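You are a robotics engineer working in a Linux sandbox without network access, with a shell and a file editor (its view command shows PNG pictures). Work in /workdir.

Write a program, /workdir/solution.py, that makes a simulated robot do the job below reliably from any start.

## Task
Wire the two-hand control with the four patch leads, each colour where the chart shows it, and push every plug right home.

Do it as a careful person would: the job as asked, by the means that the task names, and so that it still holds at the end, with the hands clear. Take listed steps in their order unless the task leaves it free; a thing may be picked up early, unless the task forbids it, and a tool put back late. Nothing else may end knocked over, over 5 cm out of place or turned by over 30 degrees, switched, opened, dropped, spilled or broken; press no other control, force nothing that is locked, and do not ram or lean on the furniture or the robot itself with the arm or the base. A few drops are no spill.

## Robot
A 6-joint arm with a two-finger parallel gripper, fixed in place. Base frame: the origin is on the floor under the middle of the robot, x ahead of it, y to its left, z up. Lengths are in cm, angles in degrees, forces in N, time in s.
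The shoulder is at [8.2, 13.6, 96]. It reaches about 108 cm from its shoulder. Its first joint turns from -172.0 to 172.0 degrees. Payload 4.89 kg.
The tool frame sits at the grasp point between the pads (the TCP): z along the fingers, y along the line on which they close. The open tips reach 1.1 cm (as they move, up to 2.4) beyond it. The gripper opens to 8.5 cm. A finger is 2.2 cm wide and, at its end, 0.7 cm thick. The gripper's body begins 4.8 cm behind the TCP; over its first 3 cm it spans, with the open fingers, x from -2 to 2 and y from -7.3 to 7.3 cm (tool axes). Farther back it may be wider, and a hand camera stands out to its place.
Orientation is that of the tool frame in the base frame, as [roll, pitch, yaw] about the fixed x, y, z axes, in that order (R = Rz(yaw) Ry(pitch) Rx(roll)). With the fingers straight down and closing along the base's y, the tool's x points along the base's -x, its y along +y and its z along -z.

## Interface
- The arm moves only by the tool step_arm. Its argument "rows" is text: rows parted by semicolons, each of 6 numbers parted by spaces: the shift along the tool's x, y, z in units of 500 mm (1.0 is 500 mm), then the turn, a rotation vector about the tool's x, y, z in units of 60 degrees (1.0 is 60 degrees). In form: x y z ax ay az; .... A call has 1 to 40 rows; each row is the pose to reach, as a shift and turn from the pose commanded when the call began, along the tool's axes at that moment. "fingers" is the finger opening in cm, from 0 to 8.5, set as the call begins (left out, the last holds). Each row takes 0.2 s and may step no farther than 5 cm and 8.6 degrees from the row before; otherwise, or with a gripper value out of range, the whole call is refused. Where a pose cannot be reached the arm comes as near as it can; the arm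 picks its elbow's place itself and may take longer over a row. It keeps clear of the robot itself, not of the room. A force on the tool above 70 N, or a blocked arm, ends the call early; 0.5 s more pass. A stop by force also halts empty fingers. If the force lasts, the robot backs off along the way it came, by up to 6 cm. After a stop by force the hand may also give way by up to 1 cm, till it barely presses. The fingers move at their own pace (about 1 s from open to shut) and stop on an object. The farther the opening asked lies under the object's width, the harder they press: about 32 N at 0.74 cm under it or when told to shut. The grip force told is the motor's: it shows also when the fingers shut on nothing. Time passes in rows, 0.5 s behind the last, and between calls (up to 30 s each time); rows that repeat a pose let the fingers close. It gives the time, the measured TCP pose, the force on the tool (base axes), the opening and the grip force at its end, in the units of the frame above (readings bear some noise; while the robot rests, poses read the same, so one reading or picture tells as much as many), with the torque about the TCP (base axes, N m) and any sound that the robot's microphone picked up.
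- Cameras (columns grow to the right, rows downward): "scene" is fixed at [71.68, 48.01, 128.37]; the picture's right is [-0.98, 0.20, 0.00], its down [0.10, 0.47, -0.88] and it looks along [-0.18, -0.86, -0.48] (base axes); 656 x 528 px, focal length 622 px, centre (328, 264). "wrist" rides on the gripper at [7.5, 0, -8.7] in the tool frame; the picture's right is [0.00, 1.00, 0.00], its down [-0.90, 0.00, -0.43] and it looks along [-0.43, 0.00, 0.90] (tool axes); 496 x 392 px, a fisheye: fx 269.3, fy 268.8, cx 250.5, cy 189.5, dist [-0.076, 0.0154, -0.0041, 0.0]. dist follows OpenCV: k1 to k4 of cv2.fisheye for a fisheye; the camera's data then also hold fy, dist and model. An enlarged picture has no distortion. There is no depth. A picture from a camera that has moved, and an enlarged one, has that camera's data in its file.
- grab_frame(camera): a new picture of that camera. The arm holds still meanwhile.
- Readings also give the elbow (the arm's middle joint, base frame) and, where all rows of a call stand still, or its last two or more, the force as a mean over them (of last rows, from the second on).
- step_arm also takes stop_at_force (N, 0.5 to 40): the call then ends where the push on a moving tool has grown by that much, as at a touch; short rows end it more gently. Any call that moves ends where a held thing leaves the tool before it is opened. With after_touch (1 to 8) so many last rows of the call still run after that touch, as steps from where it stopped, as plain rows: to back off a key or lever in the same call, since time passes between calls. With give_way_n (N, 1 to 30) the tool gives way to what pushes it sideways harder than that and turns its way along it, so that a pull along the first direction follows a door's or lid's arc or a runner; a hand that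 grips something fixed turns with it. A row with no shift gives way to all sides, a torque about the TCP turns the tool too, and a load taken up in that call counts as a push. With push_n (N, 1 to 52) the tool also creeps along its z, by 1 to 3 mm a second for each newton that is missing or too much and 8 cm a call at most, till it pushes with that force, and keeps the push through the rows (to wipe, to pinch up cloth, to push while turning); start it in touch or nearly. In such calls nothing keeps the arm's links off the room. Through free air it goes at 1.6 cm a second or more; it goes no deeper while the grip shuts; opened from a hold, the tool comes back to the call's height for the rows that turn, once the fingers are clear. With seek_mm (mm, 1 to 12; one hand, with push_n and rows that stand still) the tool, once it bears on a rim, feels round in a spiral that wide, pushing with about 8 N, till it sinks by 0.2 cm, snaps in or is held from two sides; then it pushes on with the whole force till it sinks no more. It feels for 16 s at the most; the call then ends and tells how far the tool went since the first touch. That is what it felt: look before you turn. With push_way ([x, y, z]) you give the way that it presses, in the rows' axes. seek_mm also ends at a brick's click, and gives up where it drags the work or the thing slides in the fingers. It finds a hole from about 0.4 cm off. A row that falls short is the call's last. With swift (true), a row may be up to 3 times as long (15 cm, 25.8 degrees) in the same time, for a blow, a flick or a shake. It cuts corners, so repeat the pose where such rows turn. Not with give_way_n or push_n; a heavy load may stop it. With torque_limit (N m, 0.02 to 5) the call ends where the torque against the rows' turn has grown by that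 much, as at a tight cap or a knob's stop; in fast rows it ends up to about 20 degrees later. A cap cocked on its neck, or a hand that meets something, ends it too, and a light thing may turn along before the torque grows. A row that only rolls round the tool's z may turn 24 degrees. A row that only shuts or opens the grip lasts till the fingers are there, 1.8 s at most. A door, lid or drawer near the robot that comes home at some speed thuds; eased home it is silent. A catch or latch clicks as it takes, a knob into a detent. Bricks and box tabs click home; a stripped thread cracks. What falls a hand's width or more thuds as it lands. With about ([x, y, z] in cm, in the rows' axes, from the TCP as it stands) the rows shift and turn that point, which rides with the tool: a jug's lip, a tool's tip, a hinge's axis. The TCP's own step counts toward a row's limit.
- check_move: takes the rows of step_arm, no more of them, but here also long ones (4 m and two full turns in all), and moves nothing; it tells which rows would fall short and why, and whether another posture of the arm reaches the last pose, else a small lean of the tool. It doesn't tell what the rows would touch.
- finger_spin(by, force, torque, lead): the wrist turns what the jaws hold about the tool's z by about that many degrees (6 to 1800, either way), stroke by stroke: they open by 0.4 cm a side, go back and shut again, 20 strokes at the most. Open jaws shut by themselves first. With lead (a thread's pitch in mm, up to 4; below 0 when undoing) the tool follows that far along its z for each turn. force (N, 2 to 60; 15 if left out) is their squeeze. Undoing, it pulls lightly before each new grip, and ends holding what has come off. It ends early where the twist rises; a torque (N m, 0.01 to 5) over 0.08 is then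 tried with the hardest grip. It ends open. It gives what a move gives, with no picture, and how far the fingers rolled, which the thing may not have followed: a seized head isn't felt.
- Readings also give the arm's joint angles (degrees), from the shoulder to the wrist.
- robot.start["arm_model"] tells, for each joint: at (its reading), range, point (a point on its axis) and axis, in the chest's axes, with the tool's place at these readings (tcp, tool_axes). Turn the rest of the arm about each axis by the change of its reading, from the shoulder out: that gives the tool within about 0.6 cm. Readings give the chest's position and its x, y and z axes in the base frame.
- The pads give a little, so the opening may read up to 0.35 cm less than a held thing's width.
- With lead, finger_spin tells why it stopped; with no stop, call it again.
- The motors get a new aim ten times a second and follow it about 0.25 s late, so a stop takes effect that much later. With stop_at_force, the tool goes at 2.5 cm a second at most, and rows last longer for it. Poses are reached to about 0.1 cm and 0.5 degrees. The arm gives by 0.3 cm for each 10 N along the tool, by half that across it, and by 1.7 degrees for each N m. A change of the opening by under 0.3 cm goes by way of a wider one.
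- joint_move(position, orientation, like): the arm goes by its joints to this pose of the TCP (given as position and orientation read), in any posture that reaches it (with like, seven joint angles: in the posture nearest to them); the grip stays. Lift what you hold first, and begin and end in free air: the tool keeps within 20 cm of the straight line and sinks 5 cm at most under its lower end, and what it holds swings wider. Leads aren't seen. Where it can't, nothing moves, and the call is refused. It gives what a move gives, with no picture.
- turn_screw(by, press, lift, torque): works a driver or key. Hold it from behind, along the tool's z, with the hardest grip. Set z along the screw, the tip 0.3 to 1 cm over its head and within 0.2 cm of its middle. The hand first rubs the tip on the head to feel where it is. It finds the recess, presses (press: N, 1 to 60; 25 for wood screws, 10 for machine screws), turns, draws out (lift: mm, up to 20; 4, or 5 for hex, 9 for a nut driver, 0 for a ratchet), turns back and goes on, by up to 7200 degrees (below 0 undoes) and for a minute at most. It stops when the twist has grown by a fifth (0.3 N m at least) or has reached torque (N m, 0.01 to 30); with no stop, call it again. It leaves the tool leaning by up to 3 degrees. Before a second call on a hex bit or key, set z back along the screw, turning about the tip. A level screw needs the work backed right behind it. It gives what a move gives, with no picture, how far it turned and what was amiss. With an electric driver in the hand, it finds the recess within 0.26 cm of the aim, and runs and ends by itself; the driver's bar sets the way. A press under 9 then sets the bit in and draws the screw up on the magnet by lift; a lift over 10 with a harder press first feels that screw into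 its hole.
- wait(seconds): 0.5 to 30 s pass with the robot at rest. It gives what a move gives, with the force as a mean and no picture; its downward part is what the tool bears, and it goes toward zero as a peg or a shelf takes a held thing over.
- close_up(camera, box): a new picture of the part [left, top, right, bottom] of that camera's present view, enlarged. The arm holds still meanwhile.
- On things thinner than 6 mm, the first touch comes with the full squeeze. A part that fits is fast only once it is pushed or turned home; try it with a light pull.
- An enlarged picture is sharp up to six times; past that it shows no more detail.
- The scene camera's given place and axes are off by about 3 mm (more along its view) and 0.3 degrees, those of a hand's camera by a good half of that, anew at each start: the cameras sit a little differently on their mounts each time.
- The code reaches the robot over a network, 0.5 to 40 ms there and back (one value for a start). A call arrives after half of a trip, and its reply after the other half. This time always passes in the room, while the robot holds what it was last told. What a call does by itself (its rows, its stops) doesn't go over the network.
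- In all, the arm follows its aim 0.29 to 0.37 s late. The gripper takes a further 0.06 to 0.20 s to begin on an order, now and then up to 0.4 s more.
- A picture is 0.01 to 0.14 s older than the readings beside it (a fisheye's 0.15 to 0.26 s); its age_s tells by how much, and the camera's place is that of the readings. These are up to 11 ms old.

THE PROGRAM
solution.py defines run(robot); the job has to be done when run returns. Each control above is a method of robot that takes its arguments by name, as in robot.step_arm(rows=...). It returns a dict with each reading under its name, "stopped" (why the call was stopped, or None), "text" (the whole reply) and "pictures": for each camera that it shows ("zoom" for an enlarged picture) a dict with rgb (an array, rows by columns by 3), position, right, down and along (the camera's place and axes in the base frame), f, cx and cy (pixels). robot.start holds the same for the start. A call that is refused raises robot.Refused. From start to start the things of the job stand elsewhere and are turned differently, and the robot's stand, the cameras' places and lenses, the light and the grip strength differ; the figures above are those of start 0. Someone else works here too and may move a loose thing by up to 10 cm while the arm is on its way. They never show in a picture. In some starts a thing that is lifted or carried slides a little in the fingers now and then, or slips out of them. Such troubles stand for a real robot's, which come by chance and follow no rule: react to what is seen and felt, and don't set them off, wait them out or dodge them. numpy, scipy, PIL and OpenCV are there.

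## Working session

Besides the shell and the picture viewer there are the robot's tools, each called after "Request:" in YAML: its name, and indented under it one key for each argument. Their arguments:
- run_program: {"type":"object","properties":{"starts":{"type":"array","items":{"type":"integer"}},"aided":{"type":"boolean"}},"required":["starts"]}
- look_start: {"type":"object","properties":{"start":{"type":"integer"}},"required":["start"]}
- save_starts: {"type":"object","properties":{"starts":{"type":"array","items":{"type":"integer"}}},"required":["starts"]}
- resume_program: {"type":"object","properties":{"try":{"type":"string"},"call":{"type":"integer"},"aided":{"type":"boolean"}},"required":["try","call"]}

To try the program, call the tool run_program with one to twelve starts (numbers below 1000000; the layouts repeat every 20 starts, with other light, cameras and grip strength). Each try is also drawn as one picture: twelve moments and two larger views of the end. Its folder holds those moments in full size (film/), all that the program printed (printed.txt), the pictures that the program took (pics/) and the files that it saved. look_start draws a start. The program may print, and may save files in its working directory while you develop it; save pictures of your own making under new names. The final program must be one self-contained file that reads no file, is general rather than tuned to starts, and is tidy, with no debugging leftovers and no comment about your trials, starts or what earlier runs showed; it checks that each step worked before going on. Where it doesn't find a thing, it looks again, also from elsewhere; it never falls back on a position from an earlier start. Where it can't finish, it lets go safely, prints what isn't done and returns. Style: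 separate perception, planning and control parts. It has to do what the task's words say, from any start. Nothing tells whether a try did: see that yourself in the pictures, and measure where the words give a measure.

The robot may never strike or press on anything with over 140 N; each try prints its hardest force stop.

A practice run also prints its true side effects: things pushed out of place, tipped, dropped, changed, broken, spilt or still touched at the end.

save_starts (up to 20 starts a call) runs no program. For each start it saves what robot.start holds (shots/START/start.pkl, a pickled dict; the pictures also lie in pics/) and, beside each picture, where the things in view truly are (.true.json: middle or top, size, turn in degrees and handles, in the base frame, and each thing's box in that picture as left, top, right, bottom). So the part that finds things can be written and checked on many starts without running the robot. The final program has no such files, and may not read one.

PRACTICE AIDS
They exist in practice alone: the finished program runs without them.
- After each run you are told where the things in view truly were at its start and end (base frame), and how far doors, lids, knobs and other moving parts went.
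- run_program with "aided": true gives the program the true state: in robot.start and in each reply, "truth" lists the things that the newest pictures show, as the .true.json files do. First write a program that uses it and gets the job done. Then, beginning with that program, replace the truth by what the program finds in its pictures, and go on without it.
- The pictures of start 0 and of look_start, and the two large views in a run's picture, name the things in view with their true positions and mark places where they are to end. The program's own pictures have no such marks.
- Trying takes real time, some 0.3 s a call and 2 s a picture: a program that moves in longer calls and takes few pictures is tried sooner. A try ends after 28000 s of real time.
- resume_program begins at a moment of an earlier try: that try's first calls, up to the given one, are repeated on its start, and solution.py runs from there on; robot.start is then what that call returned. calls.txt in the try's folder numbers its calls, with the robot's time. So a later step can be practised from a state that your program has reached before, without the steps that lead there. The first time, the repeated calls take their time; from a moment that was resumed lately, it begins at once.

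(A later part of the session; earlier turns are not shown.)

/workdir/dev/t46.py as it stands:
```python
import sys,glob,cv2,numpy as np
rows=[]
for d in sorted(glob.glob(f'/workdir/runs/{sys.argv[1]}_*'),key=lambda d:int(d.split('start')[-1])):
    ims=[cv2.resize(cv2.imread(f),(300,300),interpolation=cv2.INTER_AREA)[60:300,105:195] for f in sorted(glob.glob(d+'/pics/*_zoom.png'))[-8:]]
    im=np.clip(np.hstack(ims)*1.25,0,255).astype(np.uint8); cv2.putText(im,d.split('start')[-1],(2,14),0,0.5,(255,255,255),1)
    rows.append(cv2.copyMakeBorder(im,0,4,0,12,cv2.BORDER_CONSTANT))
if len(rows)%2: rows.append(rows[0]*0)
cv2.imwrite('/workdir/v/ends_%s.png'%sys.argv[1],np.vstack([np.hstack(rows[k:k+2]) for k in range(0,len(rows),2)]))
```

View /workdir/v/ends_024.png

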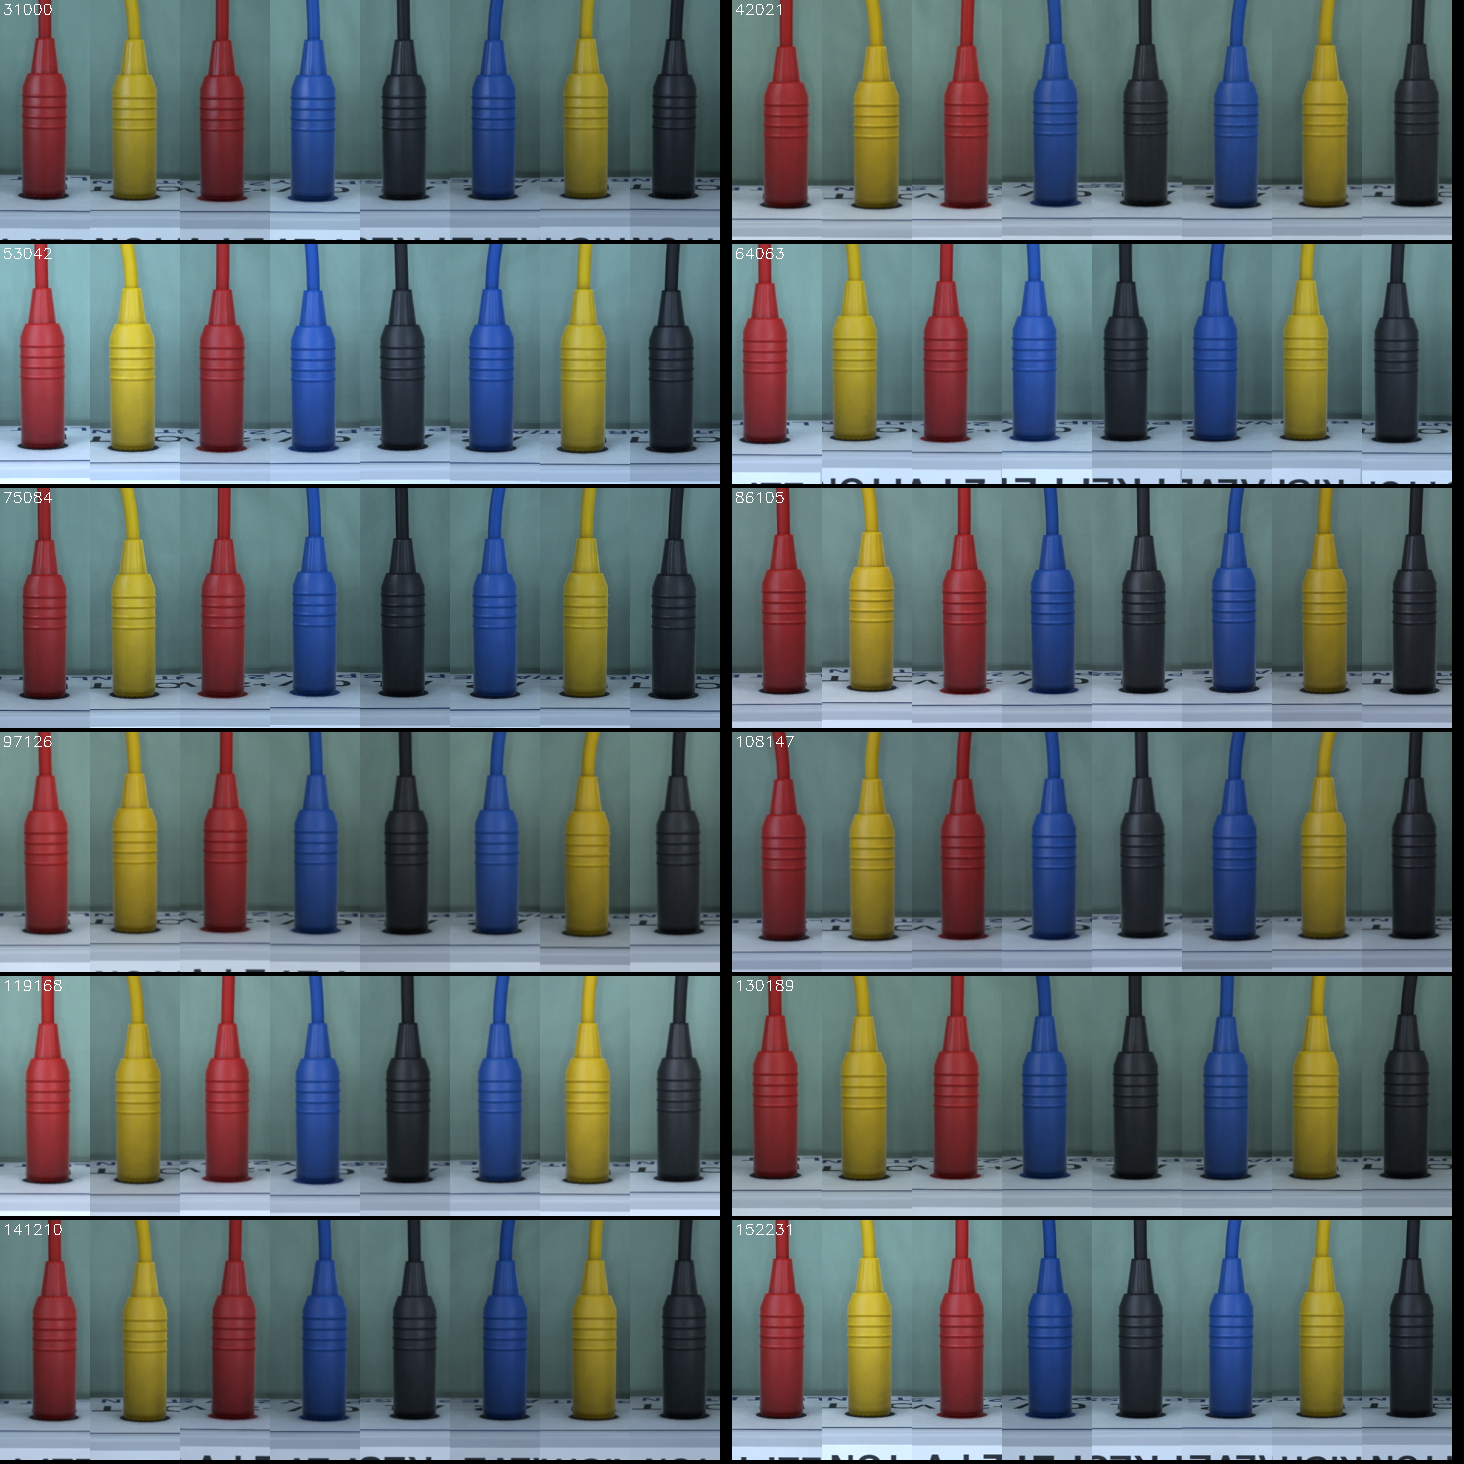

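View /workdir/runs/024_start108147/film.png

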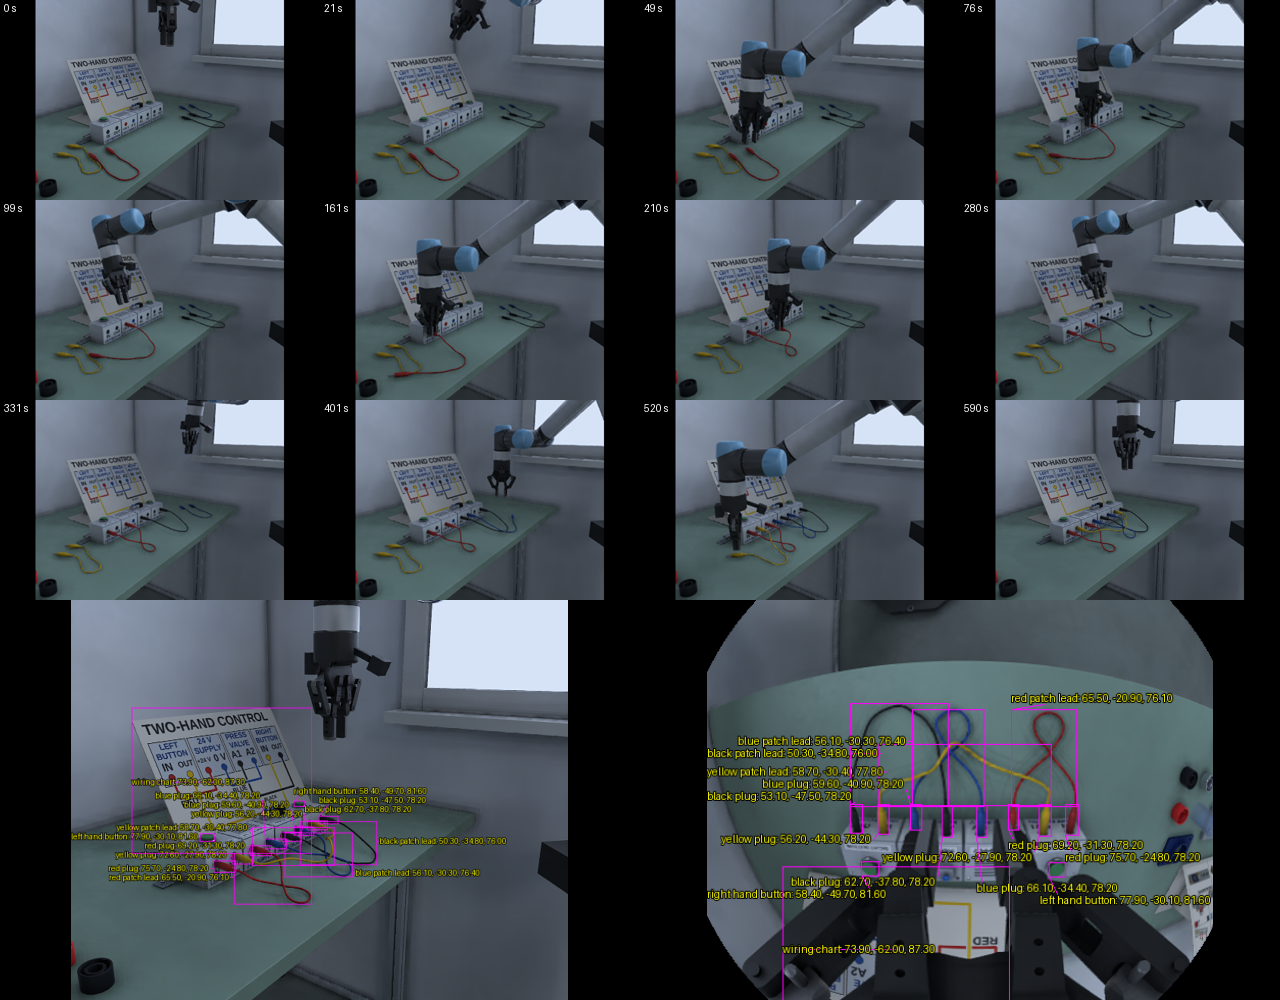

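Request:
run_program:
  starts: [263252,274273,285294,296315,307336,318357,329378,340399,451407,562429,673456,784463]

```text
start 263252: the program ran to its end; ended at 480 s after 234 calls; force stops 0; side effects: none; picture: runs/025_start263252/film.png
truly, at the start (base frame, cm): red patch lead middle [47.5, -17.2, 74.3]; red plug middle [58.2, -22.5, 74.6], turned -131.0 degrees; red plug middle [54.2, -27.0, 74.6], turned -131.0 degrees; yellow patch lead middle [61.3, -12.3, 74.3]; yellow plug middle [71.3, -18.7, 74.6], turned -137.0 degrees; yellow plug middle [66.9, -22.7, 74.6], turned -137.0 degrees; black patch lead middle [18.8, -36.5, 74.1]; black plug middle [27.5, -44.6, 74.6], turned -147.0 degrees; black plug middle [22.5, -47.8, 74.6], turned -147.0 degrees; blue patch lead middle [6.7, -59.1, 74.3]; blue plug middle [16.6, -65.8, 74.6], turned -139.0 degrees; blue plug middle [12.1, -69.7, 74.6], turned -139.0 degrees; right hand button middle [37.2, -56.7, 81.6], slid to -0.0 (shut 0.0, open 0.4)
truly, at the end (base frame, cm): red patch lead middle [43.3, -27.2, 76.2]; red plug middle [54.5, -31.9, 78.2], turned -135.0 degrees; red plug middle [48.0, -38.4, 78.2], turned -135.0 degrees; yellow patch lead middle [36.9, -36.9, 77.4]; yellow plug middle [35.0, -51.4, 78.2], turned -135.0 degrees; yellow plug middle [51.4, -35.0, 78.2], turned -135.0 degrees; black patch lead middle [29.1, -41.9, 76.0]; black plug middle [41.5, -44.9, 78.2], turned -135.0 degrees; black plug middle [31.9, -54.5, 78.2], turned -135.0 degrees; blue patch lead middle [34.8, -37.3, 76.5]; blue plug middle [38.4, -48.0, 78.2], turned -135.0 degrees; blue plug middle [44.9, -41.5, 78.2], turned -135.0 degrees; left hand button middle [56.7, -37.2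, 81.6], slid to -0.0 (shut 0.0, open 0.4); right hand button middle [37.2, -56.7, 81.6], slid to -0.0 (shut 0.0, open 0.4)
truly, parts that move: right hand button slides from 0 (shut) to 4 (open) mm: -0 at the start, -0 to -0 on the way, -0 at the end; left hand button slides from 0 (shut) to 4 (open) mm: -0 at the start, -0 to -0 on the way, -0 at the end
The chart shows, from left to right: red, yellow, red, blue, black, blue, yellow, black
All eight plugs are right home.

start 274273: the program ran to its end; ended at 458 s after 233 calls; force stops 0; side effects: none; picture: runs/025_start274273/film.png
truly, at the start (base frame, cm): red patch lead middle [70.1, -11.2, 74.3]; red plug middle [75.3, -21.9, 74.6], turned -169.0 degrees; red plug middle [69.5, -23.0, 74.6], turned -169.0 degrees; yellow patch lead middle [83.8, -4.4, 74.3]; yellow plug middle [92.7, -12.3, 74.6], turned -146.0 degrees; yellow plug middle [87.7, -15.6, 74.6], turned -146.0 degrees; black patch lead middle [40.4, -46.2, 74.4]; black plug middle [52.2, -45.9, 74.6], turned -108.0 degrees; black plug middle [50.1, -54.5, 74.6], turned -118.0 degrees; blue patch lead middle [44.3, -56.0, 74.3]; blue plug middle [52.6, -63.9, 74.6], turned -151.0 degrees; blue plug middle [47.9, -67.8, 74.6], turned -150.0 degrees
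truly, at the end (base frame, cm): red patch lead middle [68.0, -23.8, 76.1]; red plug middle [79.3, -28.4, 78.2], turned -135.0 degrees; red plug middle [72.8, -34.9, 78.2], turned -135.0 degrees; yellow patch lead middle [61.8, -33.5, 77.3]; yellow plug middle [59.7, -47.9, 78.2], turned -135.0 degrees; yellow plug middle [76.2, -31.5, 78.2], turned -135.0 degrees; black patch lead middle [53.8, -38.3, 76.0]; black plug middle [66.2, -41.4, 78.2], turned -135.0 degrees; black plug middle [56.6, -51.0, 78.2], turned -135.0 degrees; blue patch lead middle [59.6, -33.8, 76.4]; blue plug middle [63.1, -44.5, 78.2], turned -135.0 degrees; blue plug middle [69.6, -38.0, 78.2], turned -135.0 degrees; left hand button middle [81.5, -33.7, 81.6], slid to -0.0 (shut 0.0, open 0.4); right hand button middle [61.9, -53.2, 81.6], slid to -0.0 (shut 0.0, open 0.4)
truly, parts that move: right hand button slides from 0 (shut) to 4 (open) mm: -0 at the start, -0 to -0 on the way, -0 at the end; left hand button slides from 0 (shut) to 4 (open) mm: -0 at the start, -0 to -0 on the way, -0 at the end
The chart shows, from left to right: red, yellow, red, blue, black, blue, yellow, black
All eight plugs are right home.

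start 285294: the program ran to its end; ended at 479 s after 237 calls; force stops 0; side effects: none; picture: runs/025_start285294/film.png
truly, at the start (base frame, cm): red patch lead middle [57.5, -2.9, 74.3]; red plug middle [68.4, -7.7, 74.6], turned -129.0 degrees; red plug middle [64.6, -12.4, 74.6], turned -129.0 degrees; yellow patch lead middle [85.7, -5.7, 74.3]; yellow plug middle [90.8, -16.5, 74.6], turned -170.0 degrees; yellow plug middle [84.9, -17.6, 74.6], turned -170.0 degrees; black patch lead middle [29.3, -29.0, 74.2]; black plug middle [40.0, -34.2, 74.6], turned -130.0 degrees; black plug middle [36.2, -38.7, 74.6], turned -130.0 degrees; blue patch lead middle [22.3, -53.9, 74.3]; blue plug middle [34.0, -55.9, 74.6], turned -115.0 degrees; blue plug middle [31.5, -61.4, 74.6], turned -115.0 degrees; right hand button middle [47.8, -46.1, 81.6], slid to -0.0 (shut 0.0, open 0.4); left hand button middle [67.3, -26.6, 81.6], slid to -0.0 (shut 0.0, open 0.4)
truly, at the end (base frame, cm): red patch lead middle [53.9, -16.7, 76.1]; red plug middle [65.1, -21.3, 78.2], turned -135.0 degrees; red plug middle [58.6, -27.8, 78.2], turned -135.0 degrees; yellow patch lead middle [47.6, -26.4, 77.4]; yellow plug middle [45.6, -40.8, 78.2], turned -135.0 degrees; yellow plug middle [62.0, -24.4, 78.2], turned -135.0 degrees; black patch lead middle [39.7, -31.3, 76.0]; black plug middle [52.1, -34.3, 78.2], turned -135.0 degrees; black plug middle [42.5, -43.9, 78.2], turned -135.0 degrees; blue patch lead middle [45.4, -26.7, 76.4]; blue plug middle [49.0, -37.4, 78.2], turned -135.0 degrees; blue plug middle [55.5, -30.9, 78.2], turned -135.0 degrees; left hand button middle [67.3, -26.6, 81.6], slid to -0.0 (shut 0.0, open 0.4); right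 hand button middle [47.8, -46.1, 81.6], slid to -0.0 (shut 0.0, open 0.4); wiring chart middle [70.9, -51.6, 87.3], turned -140.0 degrees
truly, parts that move: right hand button slides from 0 (shut) to 4 (open) mm: -0 at the start, -0 to -0 on the way, -0 at the end; left hand button slides from 0 (shut) to 4 (open) mm: -0 at the start, -0 to -0 on the way, -0 at the end
The chart shows, from left to right: red, yellow, red, blue, black, blue, yellow, black
All eight plugs are right home.

start 296315: the program ran to its end; ended at 466 s after 233 calls; force stops 0; side effects: none; picture: runs/025_start296315/film.png
truly, at the start (base frame, cm): red patch lead middle [52.5, -13.1, 74.3]; red plug middle [57.9, -23.7, 74.6], turned -168.0 degrees; red plug middle [52.1, -25.0, 74.6], turned -168.0 degrees; yellow patch lead middle [72.3, -10.2, 74.3]; yellow plug middle [80.5, -18.8, 74.6], turned -151.0 degrees; yellow plug middle [75.2, -21.7, 74.6], turned -151.0 degrees; black patch lead middle [23.3, -38.3, 74.1]; black plug middle [33.9, -43.7, 74.6], turned -131.0 degrees; black plug middle [30.0, -48.1, 74.6], turned -131.0 degrees; blue patch lead middle [19.0, -54.9, 74.3]; blue plug middle [30.4, -58.5, 74.6], turned -122.0 degrees; blue plug middle [27.2, -63.6, 74.6], turned -122.0 degrees; black workpiece middle [79.5, -3.2, 75.2], turned -135.0 degrees; left hand button middle [67.3, -33.7, 81.6], slid to -0.0 (shut 0.0, open 0.4); brass thumb nut middle [81.8, 9.0, 75.1], turned -135.0 degrees; red workpiece middle [85.6, -8.5, 75.2], turned -135.0 degrees
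truly, at the end (base frame, cm): red patch lead middle [53.9, -23.7, 76.0]; red plug middle [65.1, -28.4, 78.2], turned -135.0 degrees; red plug middle [58.6, -34.9, 78.2], turned -135.0 degrees; yellow patch lead middle [47.6, -33.4, 77.1]; yellow plug middle [45.6, -47.9, 78.2], turned -135.0 degrees; yellow plug middle [62.0, -31.5, 78.2], turned -135.0 degrees; black patch lead middle [39.7, -38.3, 76.0]; black plug middle [52.1, -41.4, 78.2], turned -135.0 degrees; black plug middle [42.5, -51.0, 78.2], turned -135.0 degrees; blue patch lead middle [45.5, -33.8, 76.4]; blue plug middle [49.0, -44.5, 78.2], turned -135.0 degrees; blue plug middle [55.5, -38.0, 78.2], turned -135.0 degrees; right hand button middle [47.8, -53.2, 81.6], slid to -0.0 (shut 0.0, open 0.4); left hand button middle [67.3, -33.7, 81.6], slid to -0.0 (shut 0.0, open 0.4); wiring chart middle [63.2, -67.2, 87.3], turned -156.0 degrees
truly, parts that move: left hand button slides from 0 (shut) to 4 (open) mm: -0 at the start, -0 to -0 on the way, -0 at the end; right hand button slides from 0 (shut) to 4 (open) mm: -0 at the start, -0 to -0 on the way, -0 at the end
The chart shows, from left to right: red, yellow, red, blue, black, blue, yellow, black
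All eight plugs are right home.

start 307336: the program ran to its end; ended at 482 s after 236 calls; force stops 0; side effects: none; picture: runs/025_start307336/film.png
truly, at the start (base frame, cm): red patch lead middle [62.4, -10.2, 74.3]; red plug middle [70.1, -19.3, 74.6], turned -154.0 degrees; red plug middle [64.7, -21.9, 74.6], turned -154.0 degrees; yellow patch lead middle [78.4, -17.3, 74.3]; yellow plug middle [88.3, -24.0, 74.6], turned -139.0 degrees; yellow plug middle [83.8, -27.9, 74.6], turned -139.0 degrees; black patch lead middle [27.6, -38.6, 74.3]; black plug middle [34.8, -48.0, 74.6], turned -157.0 degrees; black plug middle [29.3, -50.3, 74.6], turned -157.0 degrees; blue patch lead middle [24.8, -62.9, 74.3]; blue plug middle [34.5, -69.8, 74.6], turned -140.0 degrees; blue plug middle [29.9, -73.6, 74.6], turned -140.0 degrees; black workpiece middle [79.5, -3.2, 75.2], turned -135.0 degrees; brass thumb nut middle [81.8, 9.0, 75.1], turned -135.0 degrees; silver workpiece middle [85.6, 2.1, 75.2], turned -135.0 degrees; brass thumb nut middle [85.9, 13.1, 75.1], turned -135.0 degrees
truly, at the end (base frame, cm): red patch lead middle [53.9, -23.7, 76.2]; red plug middle [65.1, -28.3, 78.2], turned -135.0 degrees; red plug middle [58.6, -34.9, 78.2], turned -135.0 degrees; yellow patch lead middle [47.6, -33.6, 77.4]; yellow plug middle [45.6, -47.9, 78.2], turned -135.0 degrees; yellow plug middle [62.0, -31.5, 78.2], turned -135.0 degrees; black patch lead middle [39.7, -38.4, 76.0]; black plug middle [52.1, -41.4, 78.2], turned -135.0 degrees; black plug middle [42.5, -51.0, 78.2], turned -135.0 degrees; blue patch lead middle [45.5, -33.8, 76.4]; blue plug middle [49.0, -44.5, 78.2], turned -135.0 degrees; blue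 plug middle [55.5, -38.0, 78.2], turned -135.0 degrees; right hand button middle [47.8, -53.2, 81.6], slid to -0.0 (shut 0.0, open 0.4); left hand button middle [67.3, -33.7, 81.6], slid to -0.0 (shut 0.0, open 0.4); wiring chart middle [67.4, -58.7, 87.3], turned -139.0 degrees
truly, parts that move: left hand button slides from 0 (shut) to 4 (open) mm: -0 at the start, -0 to -0 on the way, -0 at the end; right hand button slides from 0 (shut) to 4 (open) mm: -0 at the start, -0 to -0 on the way, -0 at the end
The chart shows, from left to right: red, yellow, red, blue, black, blue, yellow, black
All eight plugs are right home.

start 318357: the program ran to its end; ended at 470 s after 230 calls; force stops 0; side effects: none; picture: runs/025_start318357/film.png
truly, at the start (base frame, cm): red patch lead middle [55.5, -20.3, 74.1]; red plug middle [66.0, -26.0, 74.6], turned -133.0 degrees; red plug middle [61.9, -30.3, 74.6], turned -133.0 degrees; yellow patch lead middle [71.9, -17.5, 74.3]; yellow plug middle [81.0, -25.1, 74.6], turned -144.0 degrees; yellow plug middle [76.2, -28.6, 74.6], turned -144.0 degrees; black patch lead middle [34.8, -41.5, 74.1]; black plug middle [43.5, -49.6, 74.6], turned -147.0 degrees; black plug middle [38.5, -52.8, 74.6], turned -147.0 degrees; blue patch lead middle [18.4, -69.2, 74.3]; blue plug middle [30.3, -69.9, 74.6], turned -108.0 degrees; blue plug middle [28.4, -75.6, 74.6], turned -108.0 degrees; left hand button middle [70.8, -44.3, 81.6], slid to -0.0 (shut 0.0, open 0.4); black workpiece middle [83.1, -13.8, 75.2], turned -135.0 degrees; right hand button middle [51.3, -63.8, 81.6], slid to -0.0 (shut 0.0, open 0.4)
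truly, at the end (base frame, cm): red patch lead middle [57.5, -34.3, 76.2]; red plug middle [68.7, -39.0, 78.2], turned -135.0 degrees; red plug middle [62.1, -45.5, 78.2], turned -135.0 degrees; yellow patch lead middle [51.2, -44.1, 77.3]; yellow plug middle [49.1, -58.5, 78.2], turned -135.0 degrees; yellow plug middle [65.5, -42.1, 78.2], turned -135.0 degrees; black patch lead middle [43.2, -49.0, 76.1]; black plug middle [55.6, -52.0, 78.2], turned -135.0 degrees; black plug middle [46.0, -61.6, 78.2], turned -135.0 degrees; blue patch lead middle [49.1, -44.4, 76.4]; blue plug middle [52.5, -55.1, 78.2], turned -135.0 degrees; blue plug middle [59.0, -48.6, 78.2], turned -135.0 degrees; left hand button middle [70.8, -44.3, 81.6], slid to -0.0 (shut 0.0, open 0.4); right hand button middle [51.3, -63.8, 81.6], slid to -0.0 (shut 0.0, open 0.4)
truly, parts that move: left hand button slides from 0 (shut) to 4 (open) mm: -0 at the start, -0 to -0 on the way, -0 at the end; right hand button slides from 0 (shut) to 4 (open) mm: -0 at the start, -0 to -0 on the way, -0 at the end
The chart shows, from left to right: red, yellow, red, blue, black, blue, yellow, black
All eight plugs are right home.

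start 329378: the program ran to its end; ended at 467 s after 230 calls; force stops 0; side effects: none; picture: runs/025_start329378/film.png
truly, at the start (base frame, cm): red patch lead middle [41.5, -15.1, 74.2]; red plug middle [53.2, -17.2, 74.6], turned -115.0 degrees; red plug middle [50.7, -22.6, 74.6], turned -115.0 degrees; yellow patch lead middle [68.4, -21.2, 74.3]; yellow plug middle [80.2, -19.4, 74.6], turned -95.0 degrees; yellow plug middle [79.6, -25.4, 74.6], turned -95.0 degrees; black patch lead middle [23.8, -41.5, 74.3]; black plug middle [35.6, -42.3, 74.6], turned -108.0 degrees; black plug middle [33.8, -48.1, 74.6], turned -108.0 degrees; blue patch lead middle [20.1, -50.4, 74.3]; blue plug middle [28.7, -58.7, 74.6], turned -149.0 degrees; blue plug middle [23.5, -61.7, 74.6], turned -149.0 degrees; right hand button middle [44.3, -49.6, 81.6], slid to -0.0 (shut 0.0, open 0.4)
truly, at the end (base frame, cm): red patch lead middle [50.4, -20.2, 76.0]; red plug middle [61.6, -24.8, 78.2], turned -135.0 degrees; red plug middle [55.1, -31.3, 78.2], turned -135.0 degrees; yellow patch lead middle [44.1, -29.9, 77.2]; yellow plug middle [42.1, -44.3, 78.2], turned -135.0 degrees; yellow plug middle [58.5, -27.9, 78.2], turned -135.0 degrees; black patch lead middle [36.2, -34.8, 76.0]; black plug middle [48.6, -37.8, 78.2], turned -135.0 degrees; black plug middle [39.0, -47.4, 78.2], turned -135.0 degrees; blue patch lead middle [41.9, -30.3, 76.4]; blue plug middle [45.5, -40.9, 78.2], turned -135.0 degrees; blue plug middle [52.0, -34.4, 78.2], turned -135.0 degrees; right hand button middle [44.3, -49.6, 81.6], slid to -0.0 (shut 0.0, open 0.4); left hand button middle [63.8, -30.1, 81.6], slid to -0.0 (shut 0.0, open 0.4);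 wiring chart middle [57.0, -62.4, 87.3], turned -134.0 degrees
truly, parts that move: right hand button slides from 0 (shut) to 4 (open) mm: -0 at the start, -0 to -0 on the way, -0 at the end; left hand button slides from 0 (shut) to 4 (open) mm: -0 at the start, -0 to -0 on the way, -0 at the end
The chart shows, from left to right: red, yellow, red, blue, black, blue, yellow, black
All eight plugs are right home.

start 340399: the program ran to its end; ended at 456 s after 231 calls; force stops 0; side effects: none; picture: runs/025_start340399/film.png
truly, at the start (base frame, cm): red patch lead middle [52.2, -21.5, 74.3]; red plug middle [62.0, -28.4, 74.6], turned -140.0 degrees; red plug middle [57.4, -32.2, 74.6], turned -140.0 degrees; yellow patch lead middle [76.8, -22.8, 74.3]; yellow plug middle [88.4, -25.1, 74.6], turned -116.0 degrees; yellow plug middle [85.8, -30.5, 74.6], turned -116.0 degrees; black patch lead middle [37.6, -36.3, 74.3]; black plug middle [46.3, -44.5, 74.6], turned -148.0 degrees; black plug middle [41.2, -47.7, 74.6], turned -148.0 degrees; blue patch lead middle [30.8, -66.6, 74.3]; blue plug middle [39.2, -75.0, 74.6], turned -150.0 degrees; blue plug middle [34.0, -78.0, 74.6], turned -150.0 degrees; brass thumb nut middle [85.3, 5.4, 75.1], turned -135.0 degrees; black workpiece middle [83.1, -6.7, 75.2], turned -135.0 degrees; brass thumb nut middle [89.4, 9.5, 75.1], turned -135.0 degrees; silver workpiece middle [89.1, -1.4, 75.2], turned -135.0 degrees
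truly, at the end (base frame, cm): red patch lead middle [57.4, -27.3, 76.1]; red plug middle [68.7, -31.9, 78.2], turned -135.0 degrees; red plug middle [62.2, -38.4, 78.2], turned -135.0 degrees; yellow patch lead middle [51.2, -37.1, 77.3]; yellow plug middle [49.1, -51.4, 78.2], turned -135.0 degrees; yellow plug middle [65.5, -35.0, 78.2], turned -135.0 degrees; black patch lead middle [43.1, -42.0, 76.1]; black plug middle [55.6, -44.9, 78.2], turned -135.0 degrees; black plug middle [46.0, -54.5, 78.2], turned -135.0 degrees; blue patch lead middle [49.0, -37.3, 76.4]; blue plug middle [52.5, -48.0, 78.2], turned -135.0 degrees; blue plug middle [59.0, -41.5, 78.2], turned -135.0 degrees; right hand button middle [51.3, -56.7, 81.6], slid to -0.0 (shut 0.0, open 0.4); left hand button middle [70.9, -37.2, 81.6], slid to -0.0 (shut 0.0, open 0.4); wiring chart middle [75.8, -55.6, 87.3], turned -136.0 degrees
truly, parts that move: right hand button slides from 0 (shut) to 4 (open) mm: -0 at the start, -0 to -0 on the way, -0 at the end; left hand button slides from 0 (shut) to 4 (open) mm: -0 at the start, -0 to -0 on the way, -0 at the end
The chart shows, from left to right: red, yellow, red, blue, black, blue, yellow, black
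All eight plugs are right home.

start 451407: the program ran to its end; ended at 478 s after 228 calls; force stops 0; side effects: none; picture: runs/025_start451407/film.png
truly, at the start (base frame, cm): red patch lead middle [72.9, -7.5, 74.3]; red plug middle [81.4, -15.8, 74.6], turned -149.0 degrees; red plug middle [76.2, -18.9, 74.6], turned -149.0 degrees; yellow patch lead middle [82.6, -13.1, 74.3]; yellow plug middle [91.2, -18.3, 74.6], turned -114.0 degrees; yellow plug middle [88.7, -23.7, 74.6], turned -114.0 degrees; black patch lead middle [33.8, -37.9, 74.2]; black plug middle [43.3, -45.0, 74.6], turned -141.0 degrees; black plug middle [38.7, -48.7, 74.6], turned -141.0 degrees; blue patch lead middle [33.8, -50.9, 74.3]; blue plug middle [40.4, -60.8, 74.6], turned -162.0 degrees; blue plug middle [34.7, -62.7, 74.6], turned -162.0 degrees
truly, at the end (base frame, cm): red patch lead middle [64.6, -20.2, 76.2]; red plug middle [75.7, -24.8, 78.2], turned -135.0 degrees; red plug middle [69.2, -31.3, 78.2], turned -135.0 degrees; yellow patch lead middle [58.7, -30.3, 77.9]; yellow plug middle [56.2, -44.3, 78.2], turned -135.0 degrees; yellow plug middle [72.6, -28.0, 78.2], turned -135.0 degrees; black patch lead middle [50.3, -34.9, 76.0]; black plug middle [62.7, -37.8, 78.2], turned -135.0 degrees; black plug middle [53.1, -47.5, 78.2], turned -135.0 degrees; blue patch lead middle [56.2, -30.2, 76.4]; blue plug middle [59.6, -40.9, 78.2], turned -135.0 degrees; blue plug middle [66.1, -34.4, 78.2], turned -135.0 degrees; left hand button middle [77.9, -30.1, 81.6], slid to -0.0 (shut 0.0, open 0.4); right hand button middle [58.4, -49.7, 81.6], slid to -0.0 (shut 0.0, open 0.4); wiring chart middle [73.9, -62.0, 87.3], turned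 -137.0 degrees
truly, parts that move: right hand button slides from 0 (shut) to 4 (open) mm: -0 at the start, -0 to -0 on the way, -0 at the end; left hand button slides from 0 (shut) to 4 (open) mm: -0 at the start, -0 to -0 on the way, -0 at the end
The chart shows, from left to right: red, yellow, red, blue, black, blue, yellow, black
All eight plugs are right home.

start 562429: the program ran to its end; ended at 492 s after 246 calls; force stops 0; side effects: none; picture: runs/025_start562429/film.png
truly, at the start (base frame, cm): red patch lead middle [49.3, -5.4, 74.1]; red plug middle [58.9, -12.5, 74.6], turned -141.0 degrees; red plug middle [54.3, -16.2, 74.6], turned -141.0 degrees; yellow patch lead middle [64.3, -3.4, 74.3]; yellow plug middle [74.8, -8.9, 74.6], turned -132.0 degrees; yellow plug middle [70.8, -13.3, 74.6], turned -132.0 degrees; black patch lead middle [19.0, -33.7, 73.9]; black plug middle [28.3, -41.0, 74.6], turned -143.0 degrees; black plug middle [23.5, -44.6, 74.6], turned -143.0 degrees; blue patch lead middle [26.0, -50.2, 74.3]; blue plug middle [36.2, -56.9, 74.6], turned -151.0 degrees; blue plug middle [31.0, -59.8, 74.6], turned -151.0 degrees; right hand button middle [44.3, -49.6, 81.6], slid to -0.0 (shut 0.0, open 0.4); left hand button middle [63.8, -30.1, 81.6], slid to -0.0 (shut 0.0, open 0.4)
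truly, at the end (base frame, cm): red patch lead middle [50.4, -20.2, 76.2]; red plug middle [61.6, -24.8, 78.2], turned -135.0 degrees; red plug middle [55.1, -31.3, 78.2], turned -135.0 degrees; yellow patch lead middle [44.0, -29.9, 77.3]; yellow plug middle [42.1, -44.3, 78.2], turned -135.0 degrees; yellow plug middle [58.5, -27.9, 78.2], turned -135.0 degrees; black patch lead middle [36.3, -34.7, 76.1]; black plug middle [48.6, -37.8, 78.2], turned -135.0 degrees; black plug middle [39.0, -47.4, 78.2], turned -135.0 degrees; blue patch lead middle [40.4, -31.8, 77.2]; blue plug middle [52.0, -34.4, 78.2], turned 45.0 degrees; blue plug middle [45.5, -40.9, 78.2], turned -135.0 degrees; right hand button middle [44.3, -49.6, 81.6], slid to -0.0 (shut 0.0, open 0.4); left hand button middle [63.8, -30.1, 81.6], slid to -0.0 (shut 0.0, open 0.4)
truly, parts that move: right hand button slides from 0 (shut) to 4 (open) mm: -0 at the start, -0 to -0 on the way, -0 at the end; left hand button slides from 0 (shut) to 4 (open) mm: -0 at the start, -0 to -0 on the way, -0 at the end
The chart shows, from left to right: red, yellow, red, blue, black, blue, yellow, black
All eight plugs are right home.

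start 673456: the program ran to its end; ended at 474 s after 232 calls; force stops 0; side effects: none; picture: runs/025_start673456/film.png
truly, at the start (base frame, cm): red patch lead middle [62.4, -10.2, 74.3]; red plug middle [70.1, -19.3, 74.6], turned -154.0 degrees; red plug middle [64.7, -21.9, 74.6], turned -154.0 degrees; yellow patch lead middle [78.4, -17.3, 74.3]; yellow plug middle [88.3, -24.0, 74.6], turned -139.0 degrees; yellow plug middle [83.8, -27.9, 74.6], turned -139.0 degrees; black patch lead middle [27.6, -38.6, 74.3]; black plug middle [34.8, -48.0, 74.6], turned -157.0 degrees; black plug middle [29.3, -50.3, 74.6], turned -157.0 degrees; blue patch lead middle [24.8, -62.9, 74.3]; blue plug middle [34.5, -69.8, 74.6], turned -140.0 degrees; blue plug middle [29.9, -73.6, 74.6], turned -140.0 degrees; right hand button middle [47.8, -53.2, 81.6], slid to -0.0 (shut 0.0, open 0.4); wiring chart middle [67.4, -58.7, 87.3], turned -139.0 degrees; left hand button middle [67.3, -33.7, 81.6], slid to -0.0 (shut 0.0, open 0.4)
truly, at the end (base frame, cm): red patch lead middle [53.9, -23.7, 76.1]; red plug middle [65.1, -28.4, 78.2], turned -135.0 degrees; red plug middle [58.6, -34.9, 78.2], turned -135.0 degrees; yellow patch lead middle [47.5, -33.4, 77.4]; yellow plug middle [45.6, -47.9, 78.2], turned -135.0 degrees; yellow plug middle [62.0, -31.5, 78.2], turned -135.0 degrees; black patch lead middle [39.7, -38.3, 76.1]; black plug middle [52.1, -41.4, 78.2], turned -135.0 degrees; black plug middle [42.5, -51.0, 78.2], turned -135.0 degrees; blue patch lead middle [45.5, -33.8, 76.4]; blue plug middle [49.0, -44.5, 78.2], turned -135.0 degrees; blue plug middle [55.5, -38.0, 78.2], turned -135.0 degrees; left hand button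 middle [67.3, -33.7, 81.6], slid to -0.0 (shut 0.0, open 0.4); right hand button middle [47.8, -53.2, 81.6], slid to -0.0 (shut 0.0, open 0.4); wiring chart middle [67.4, -58.7, 87.3], turned -139.0 degrees
truly, parts that move: right hand button slides from 0 (shut) to 4 (open) mm: -0 at the start, -0 to -0 on the way, -0 at the end; left hand button slides from 0 (shut) to 4 (open) mm: -0 at the start, -0 to -0 on the way, -0 at the end
The chart shows, from left to right: red, yellow, red, blue, black, blue, yellow, black
All eight plugs are right home.

start 784463: the program ran to its end; ended at 484 s after 245 calls; force stops 0; side effects: none; picture: runs/025_start784463/film.png
truly, at the start (base frame, cm): red patch lead middle [52.4, -18.7, 74.2]; red plug middle [62.9, -24.3, 74.6], turned -133.0 degrees; red plug middle [58.8, -28.7, 74.6], turned -133.0 degrees; yellow patch lead middle [77.3, -21.8, 74.3]; yellow plug middle [87.5, -28.0, 74.6], turned -136.0 degrees; yellow plug middle [83.2, -32.2, 74.6], turned -136.0 degrees; black patch lead middle [29.9, -51.2, 74.3]; black plug middle [40.6, -56.4, 74.6], turned -131.0 degrees; black plug middle [36.7, -61.0, 74.6], turned -132.0 degrees; blue patch lead middle [21.7, -47.2, 74.2]; blue plug middle [31.9, -53.6, 74.6], turned -132.0 degrees; blue plug middle [27.3, -57.4, 74.6], turned -138.0 degrees; right hand button middle [51.3, -56.7, 81.6], slid to -0.0 (shut 0.0, open 0.4); left hand button middle [70.9, -37.2, 81.6], slid to -0.0 (shut 0.0, open 0.4)
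truly, at the end (base frame, cm): red patch lead middle [57.4, -27.3, 76.1]; red plug middle [68.7, -31.9, 78.2], turned -135.0 degrees; red plug middle [62.2, -38.4, 78.2], turned -135.0 degrees; yellow patch lead middle [51.1, -36.8, 77.4]; yellow plug middle [49.1, -51.4, 78.2], turned -135.0 degrees; yellow plug middle [65.5, -35.0, 78.2], turned -135.0 degrees; black patch lead middle [43.2, -41.9, 76.0]; black plug middle [55.6, -44.9, 78.2], turned -135.0 degrees; black plug middle [46.0, -54.5, 78.2], turned -135.0 degrees; blue patch lead middle [49.1, -37.3, 76.4]; blue plug middle [52.5, -48.0, 78.2], turned -135.0 degrees; blue plug middle [59.0, -41.5, 78.2], turned -135.0 degrees; left hand button middle [70.9, -37.2, 81.6], slid to -0.0 (shut 0.0, open 0.4); right hand button middle [51.3, -56.7, 81.6], slid to -0.0 (shut 0.0, open 0.4)
truly, parts that move: right hand button slides from 0 (shut) to 4 (open) mm: -0 at the start, -0 to -0 on the way, -0 at the end; left hand button slides from 0 (shut) to 4 (open) mm: -0 at the start, -0 to -0 on the way, -0 at the end
The chart shows, from left to right: red, yellow, red, blue, black, blue, yellow, black
All eight plugs are right home.
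```

```bash
cd /workdir; python3 dev/t46.py 025; python3 - <<'E'
import glob,cv2,numpy as np
ims=[]
for d in sorted(glob.glob('/workdir/runs/02[45]_*'),key=lambda d:int(d.split('start')[-1])):
    im=cv2.imread(sorted(glob.glob(d+'/film/*.png'))[-1]); im=np.clip(cv2.resize(im,(328,264),interpolation=cv2.INTER_AREA)*1.3,0,255).astype(np.uint8)
    cv2.putText(im,d.split('start')[-1],(2,14),0,0.5,(255,255,255),1); ims.append(im)
cv2.imwrite('/workdir/v/last_frames.png',np.vstack([np.hstack(ims[k:k+6]) for k in range(0,24,6)]))
E
md5sum solution.py runs/025_start784463/solution.py; cat runs/02[45]_*/printed.txt | sort | uniq -c
```

```text
03fded33b06d5d2405275b2a155cc403  solution.py
03fded33b06d5d2405275b2a155cc403  runs/025_start784463/solution.py
     24 All eight plugs are right home.
     24 The chart shows, from left to right: red, yellow, red, blue, black, blue, yellow, black
```

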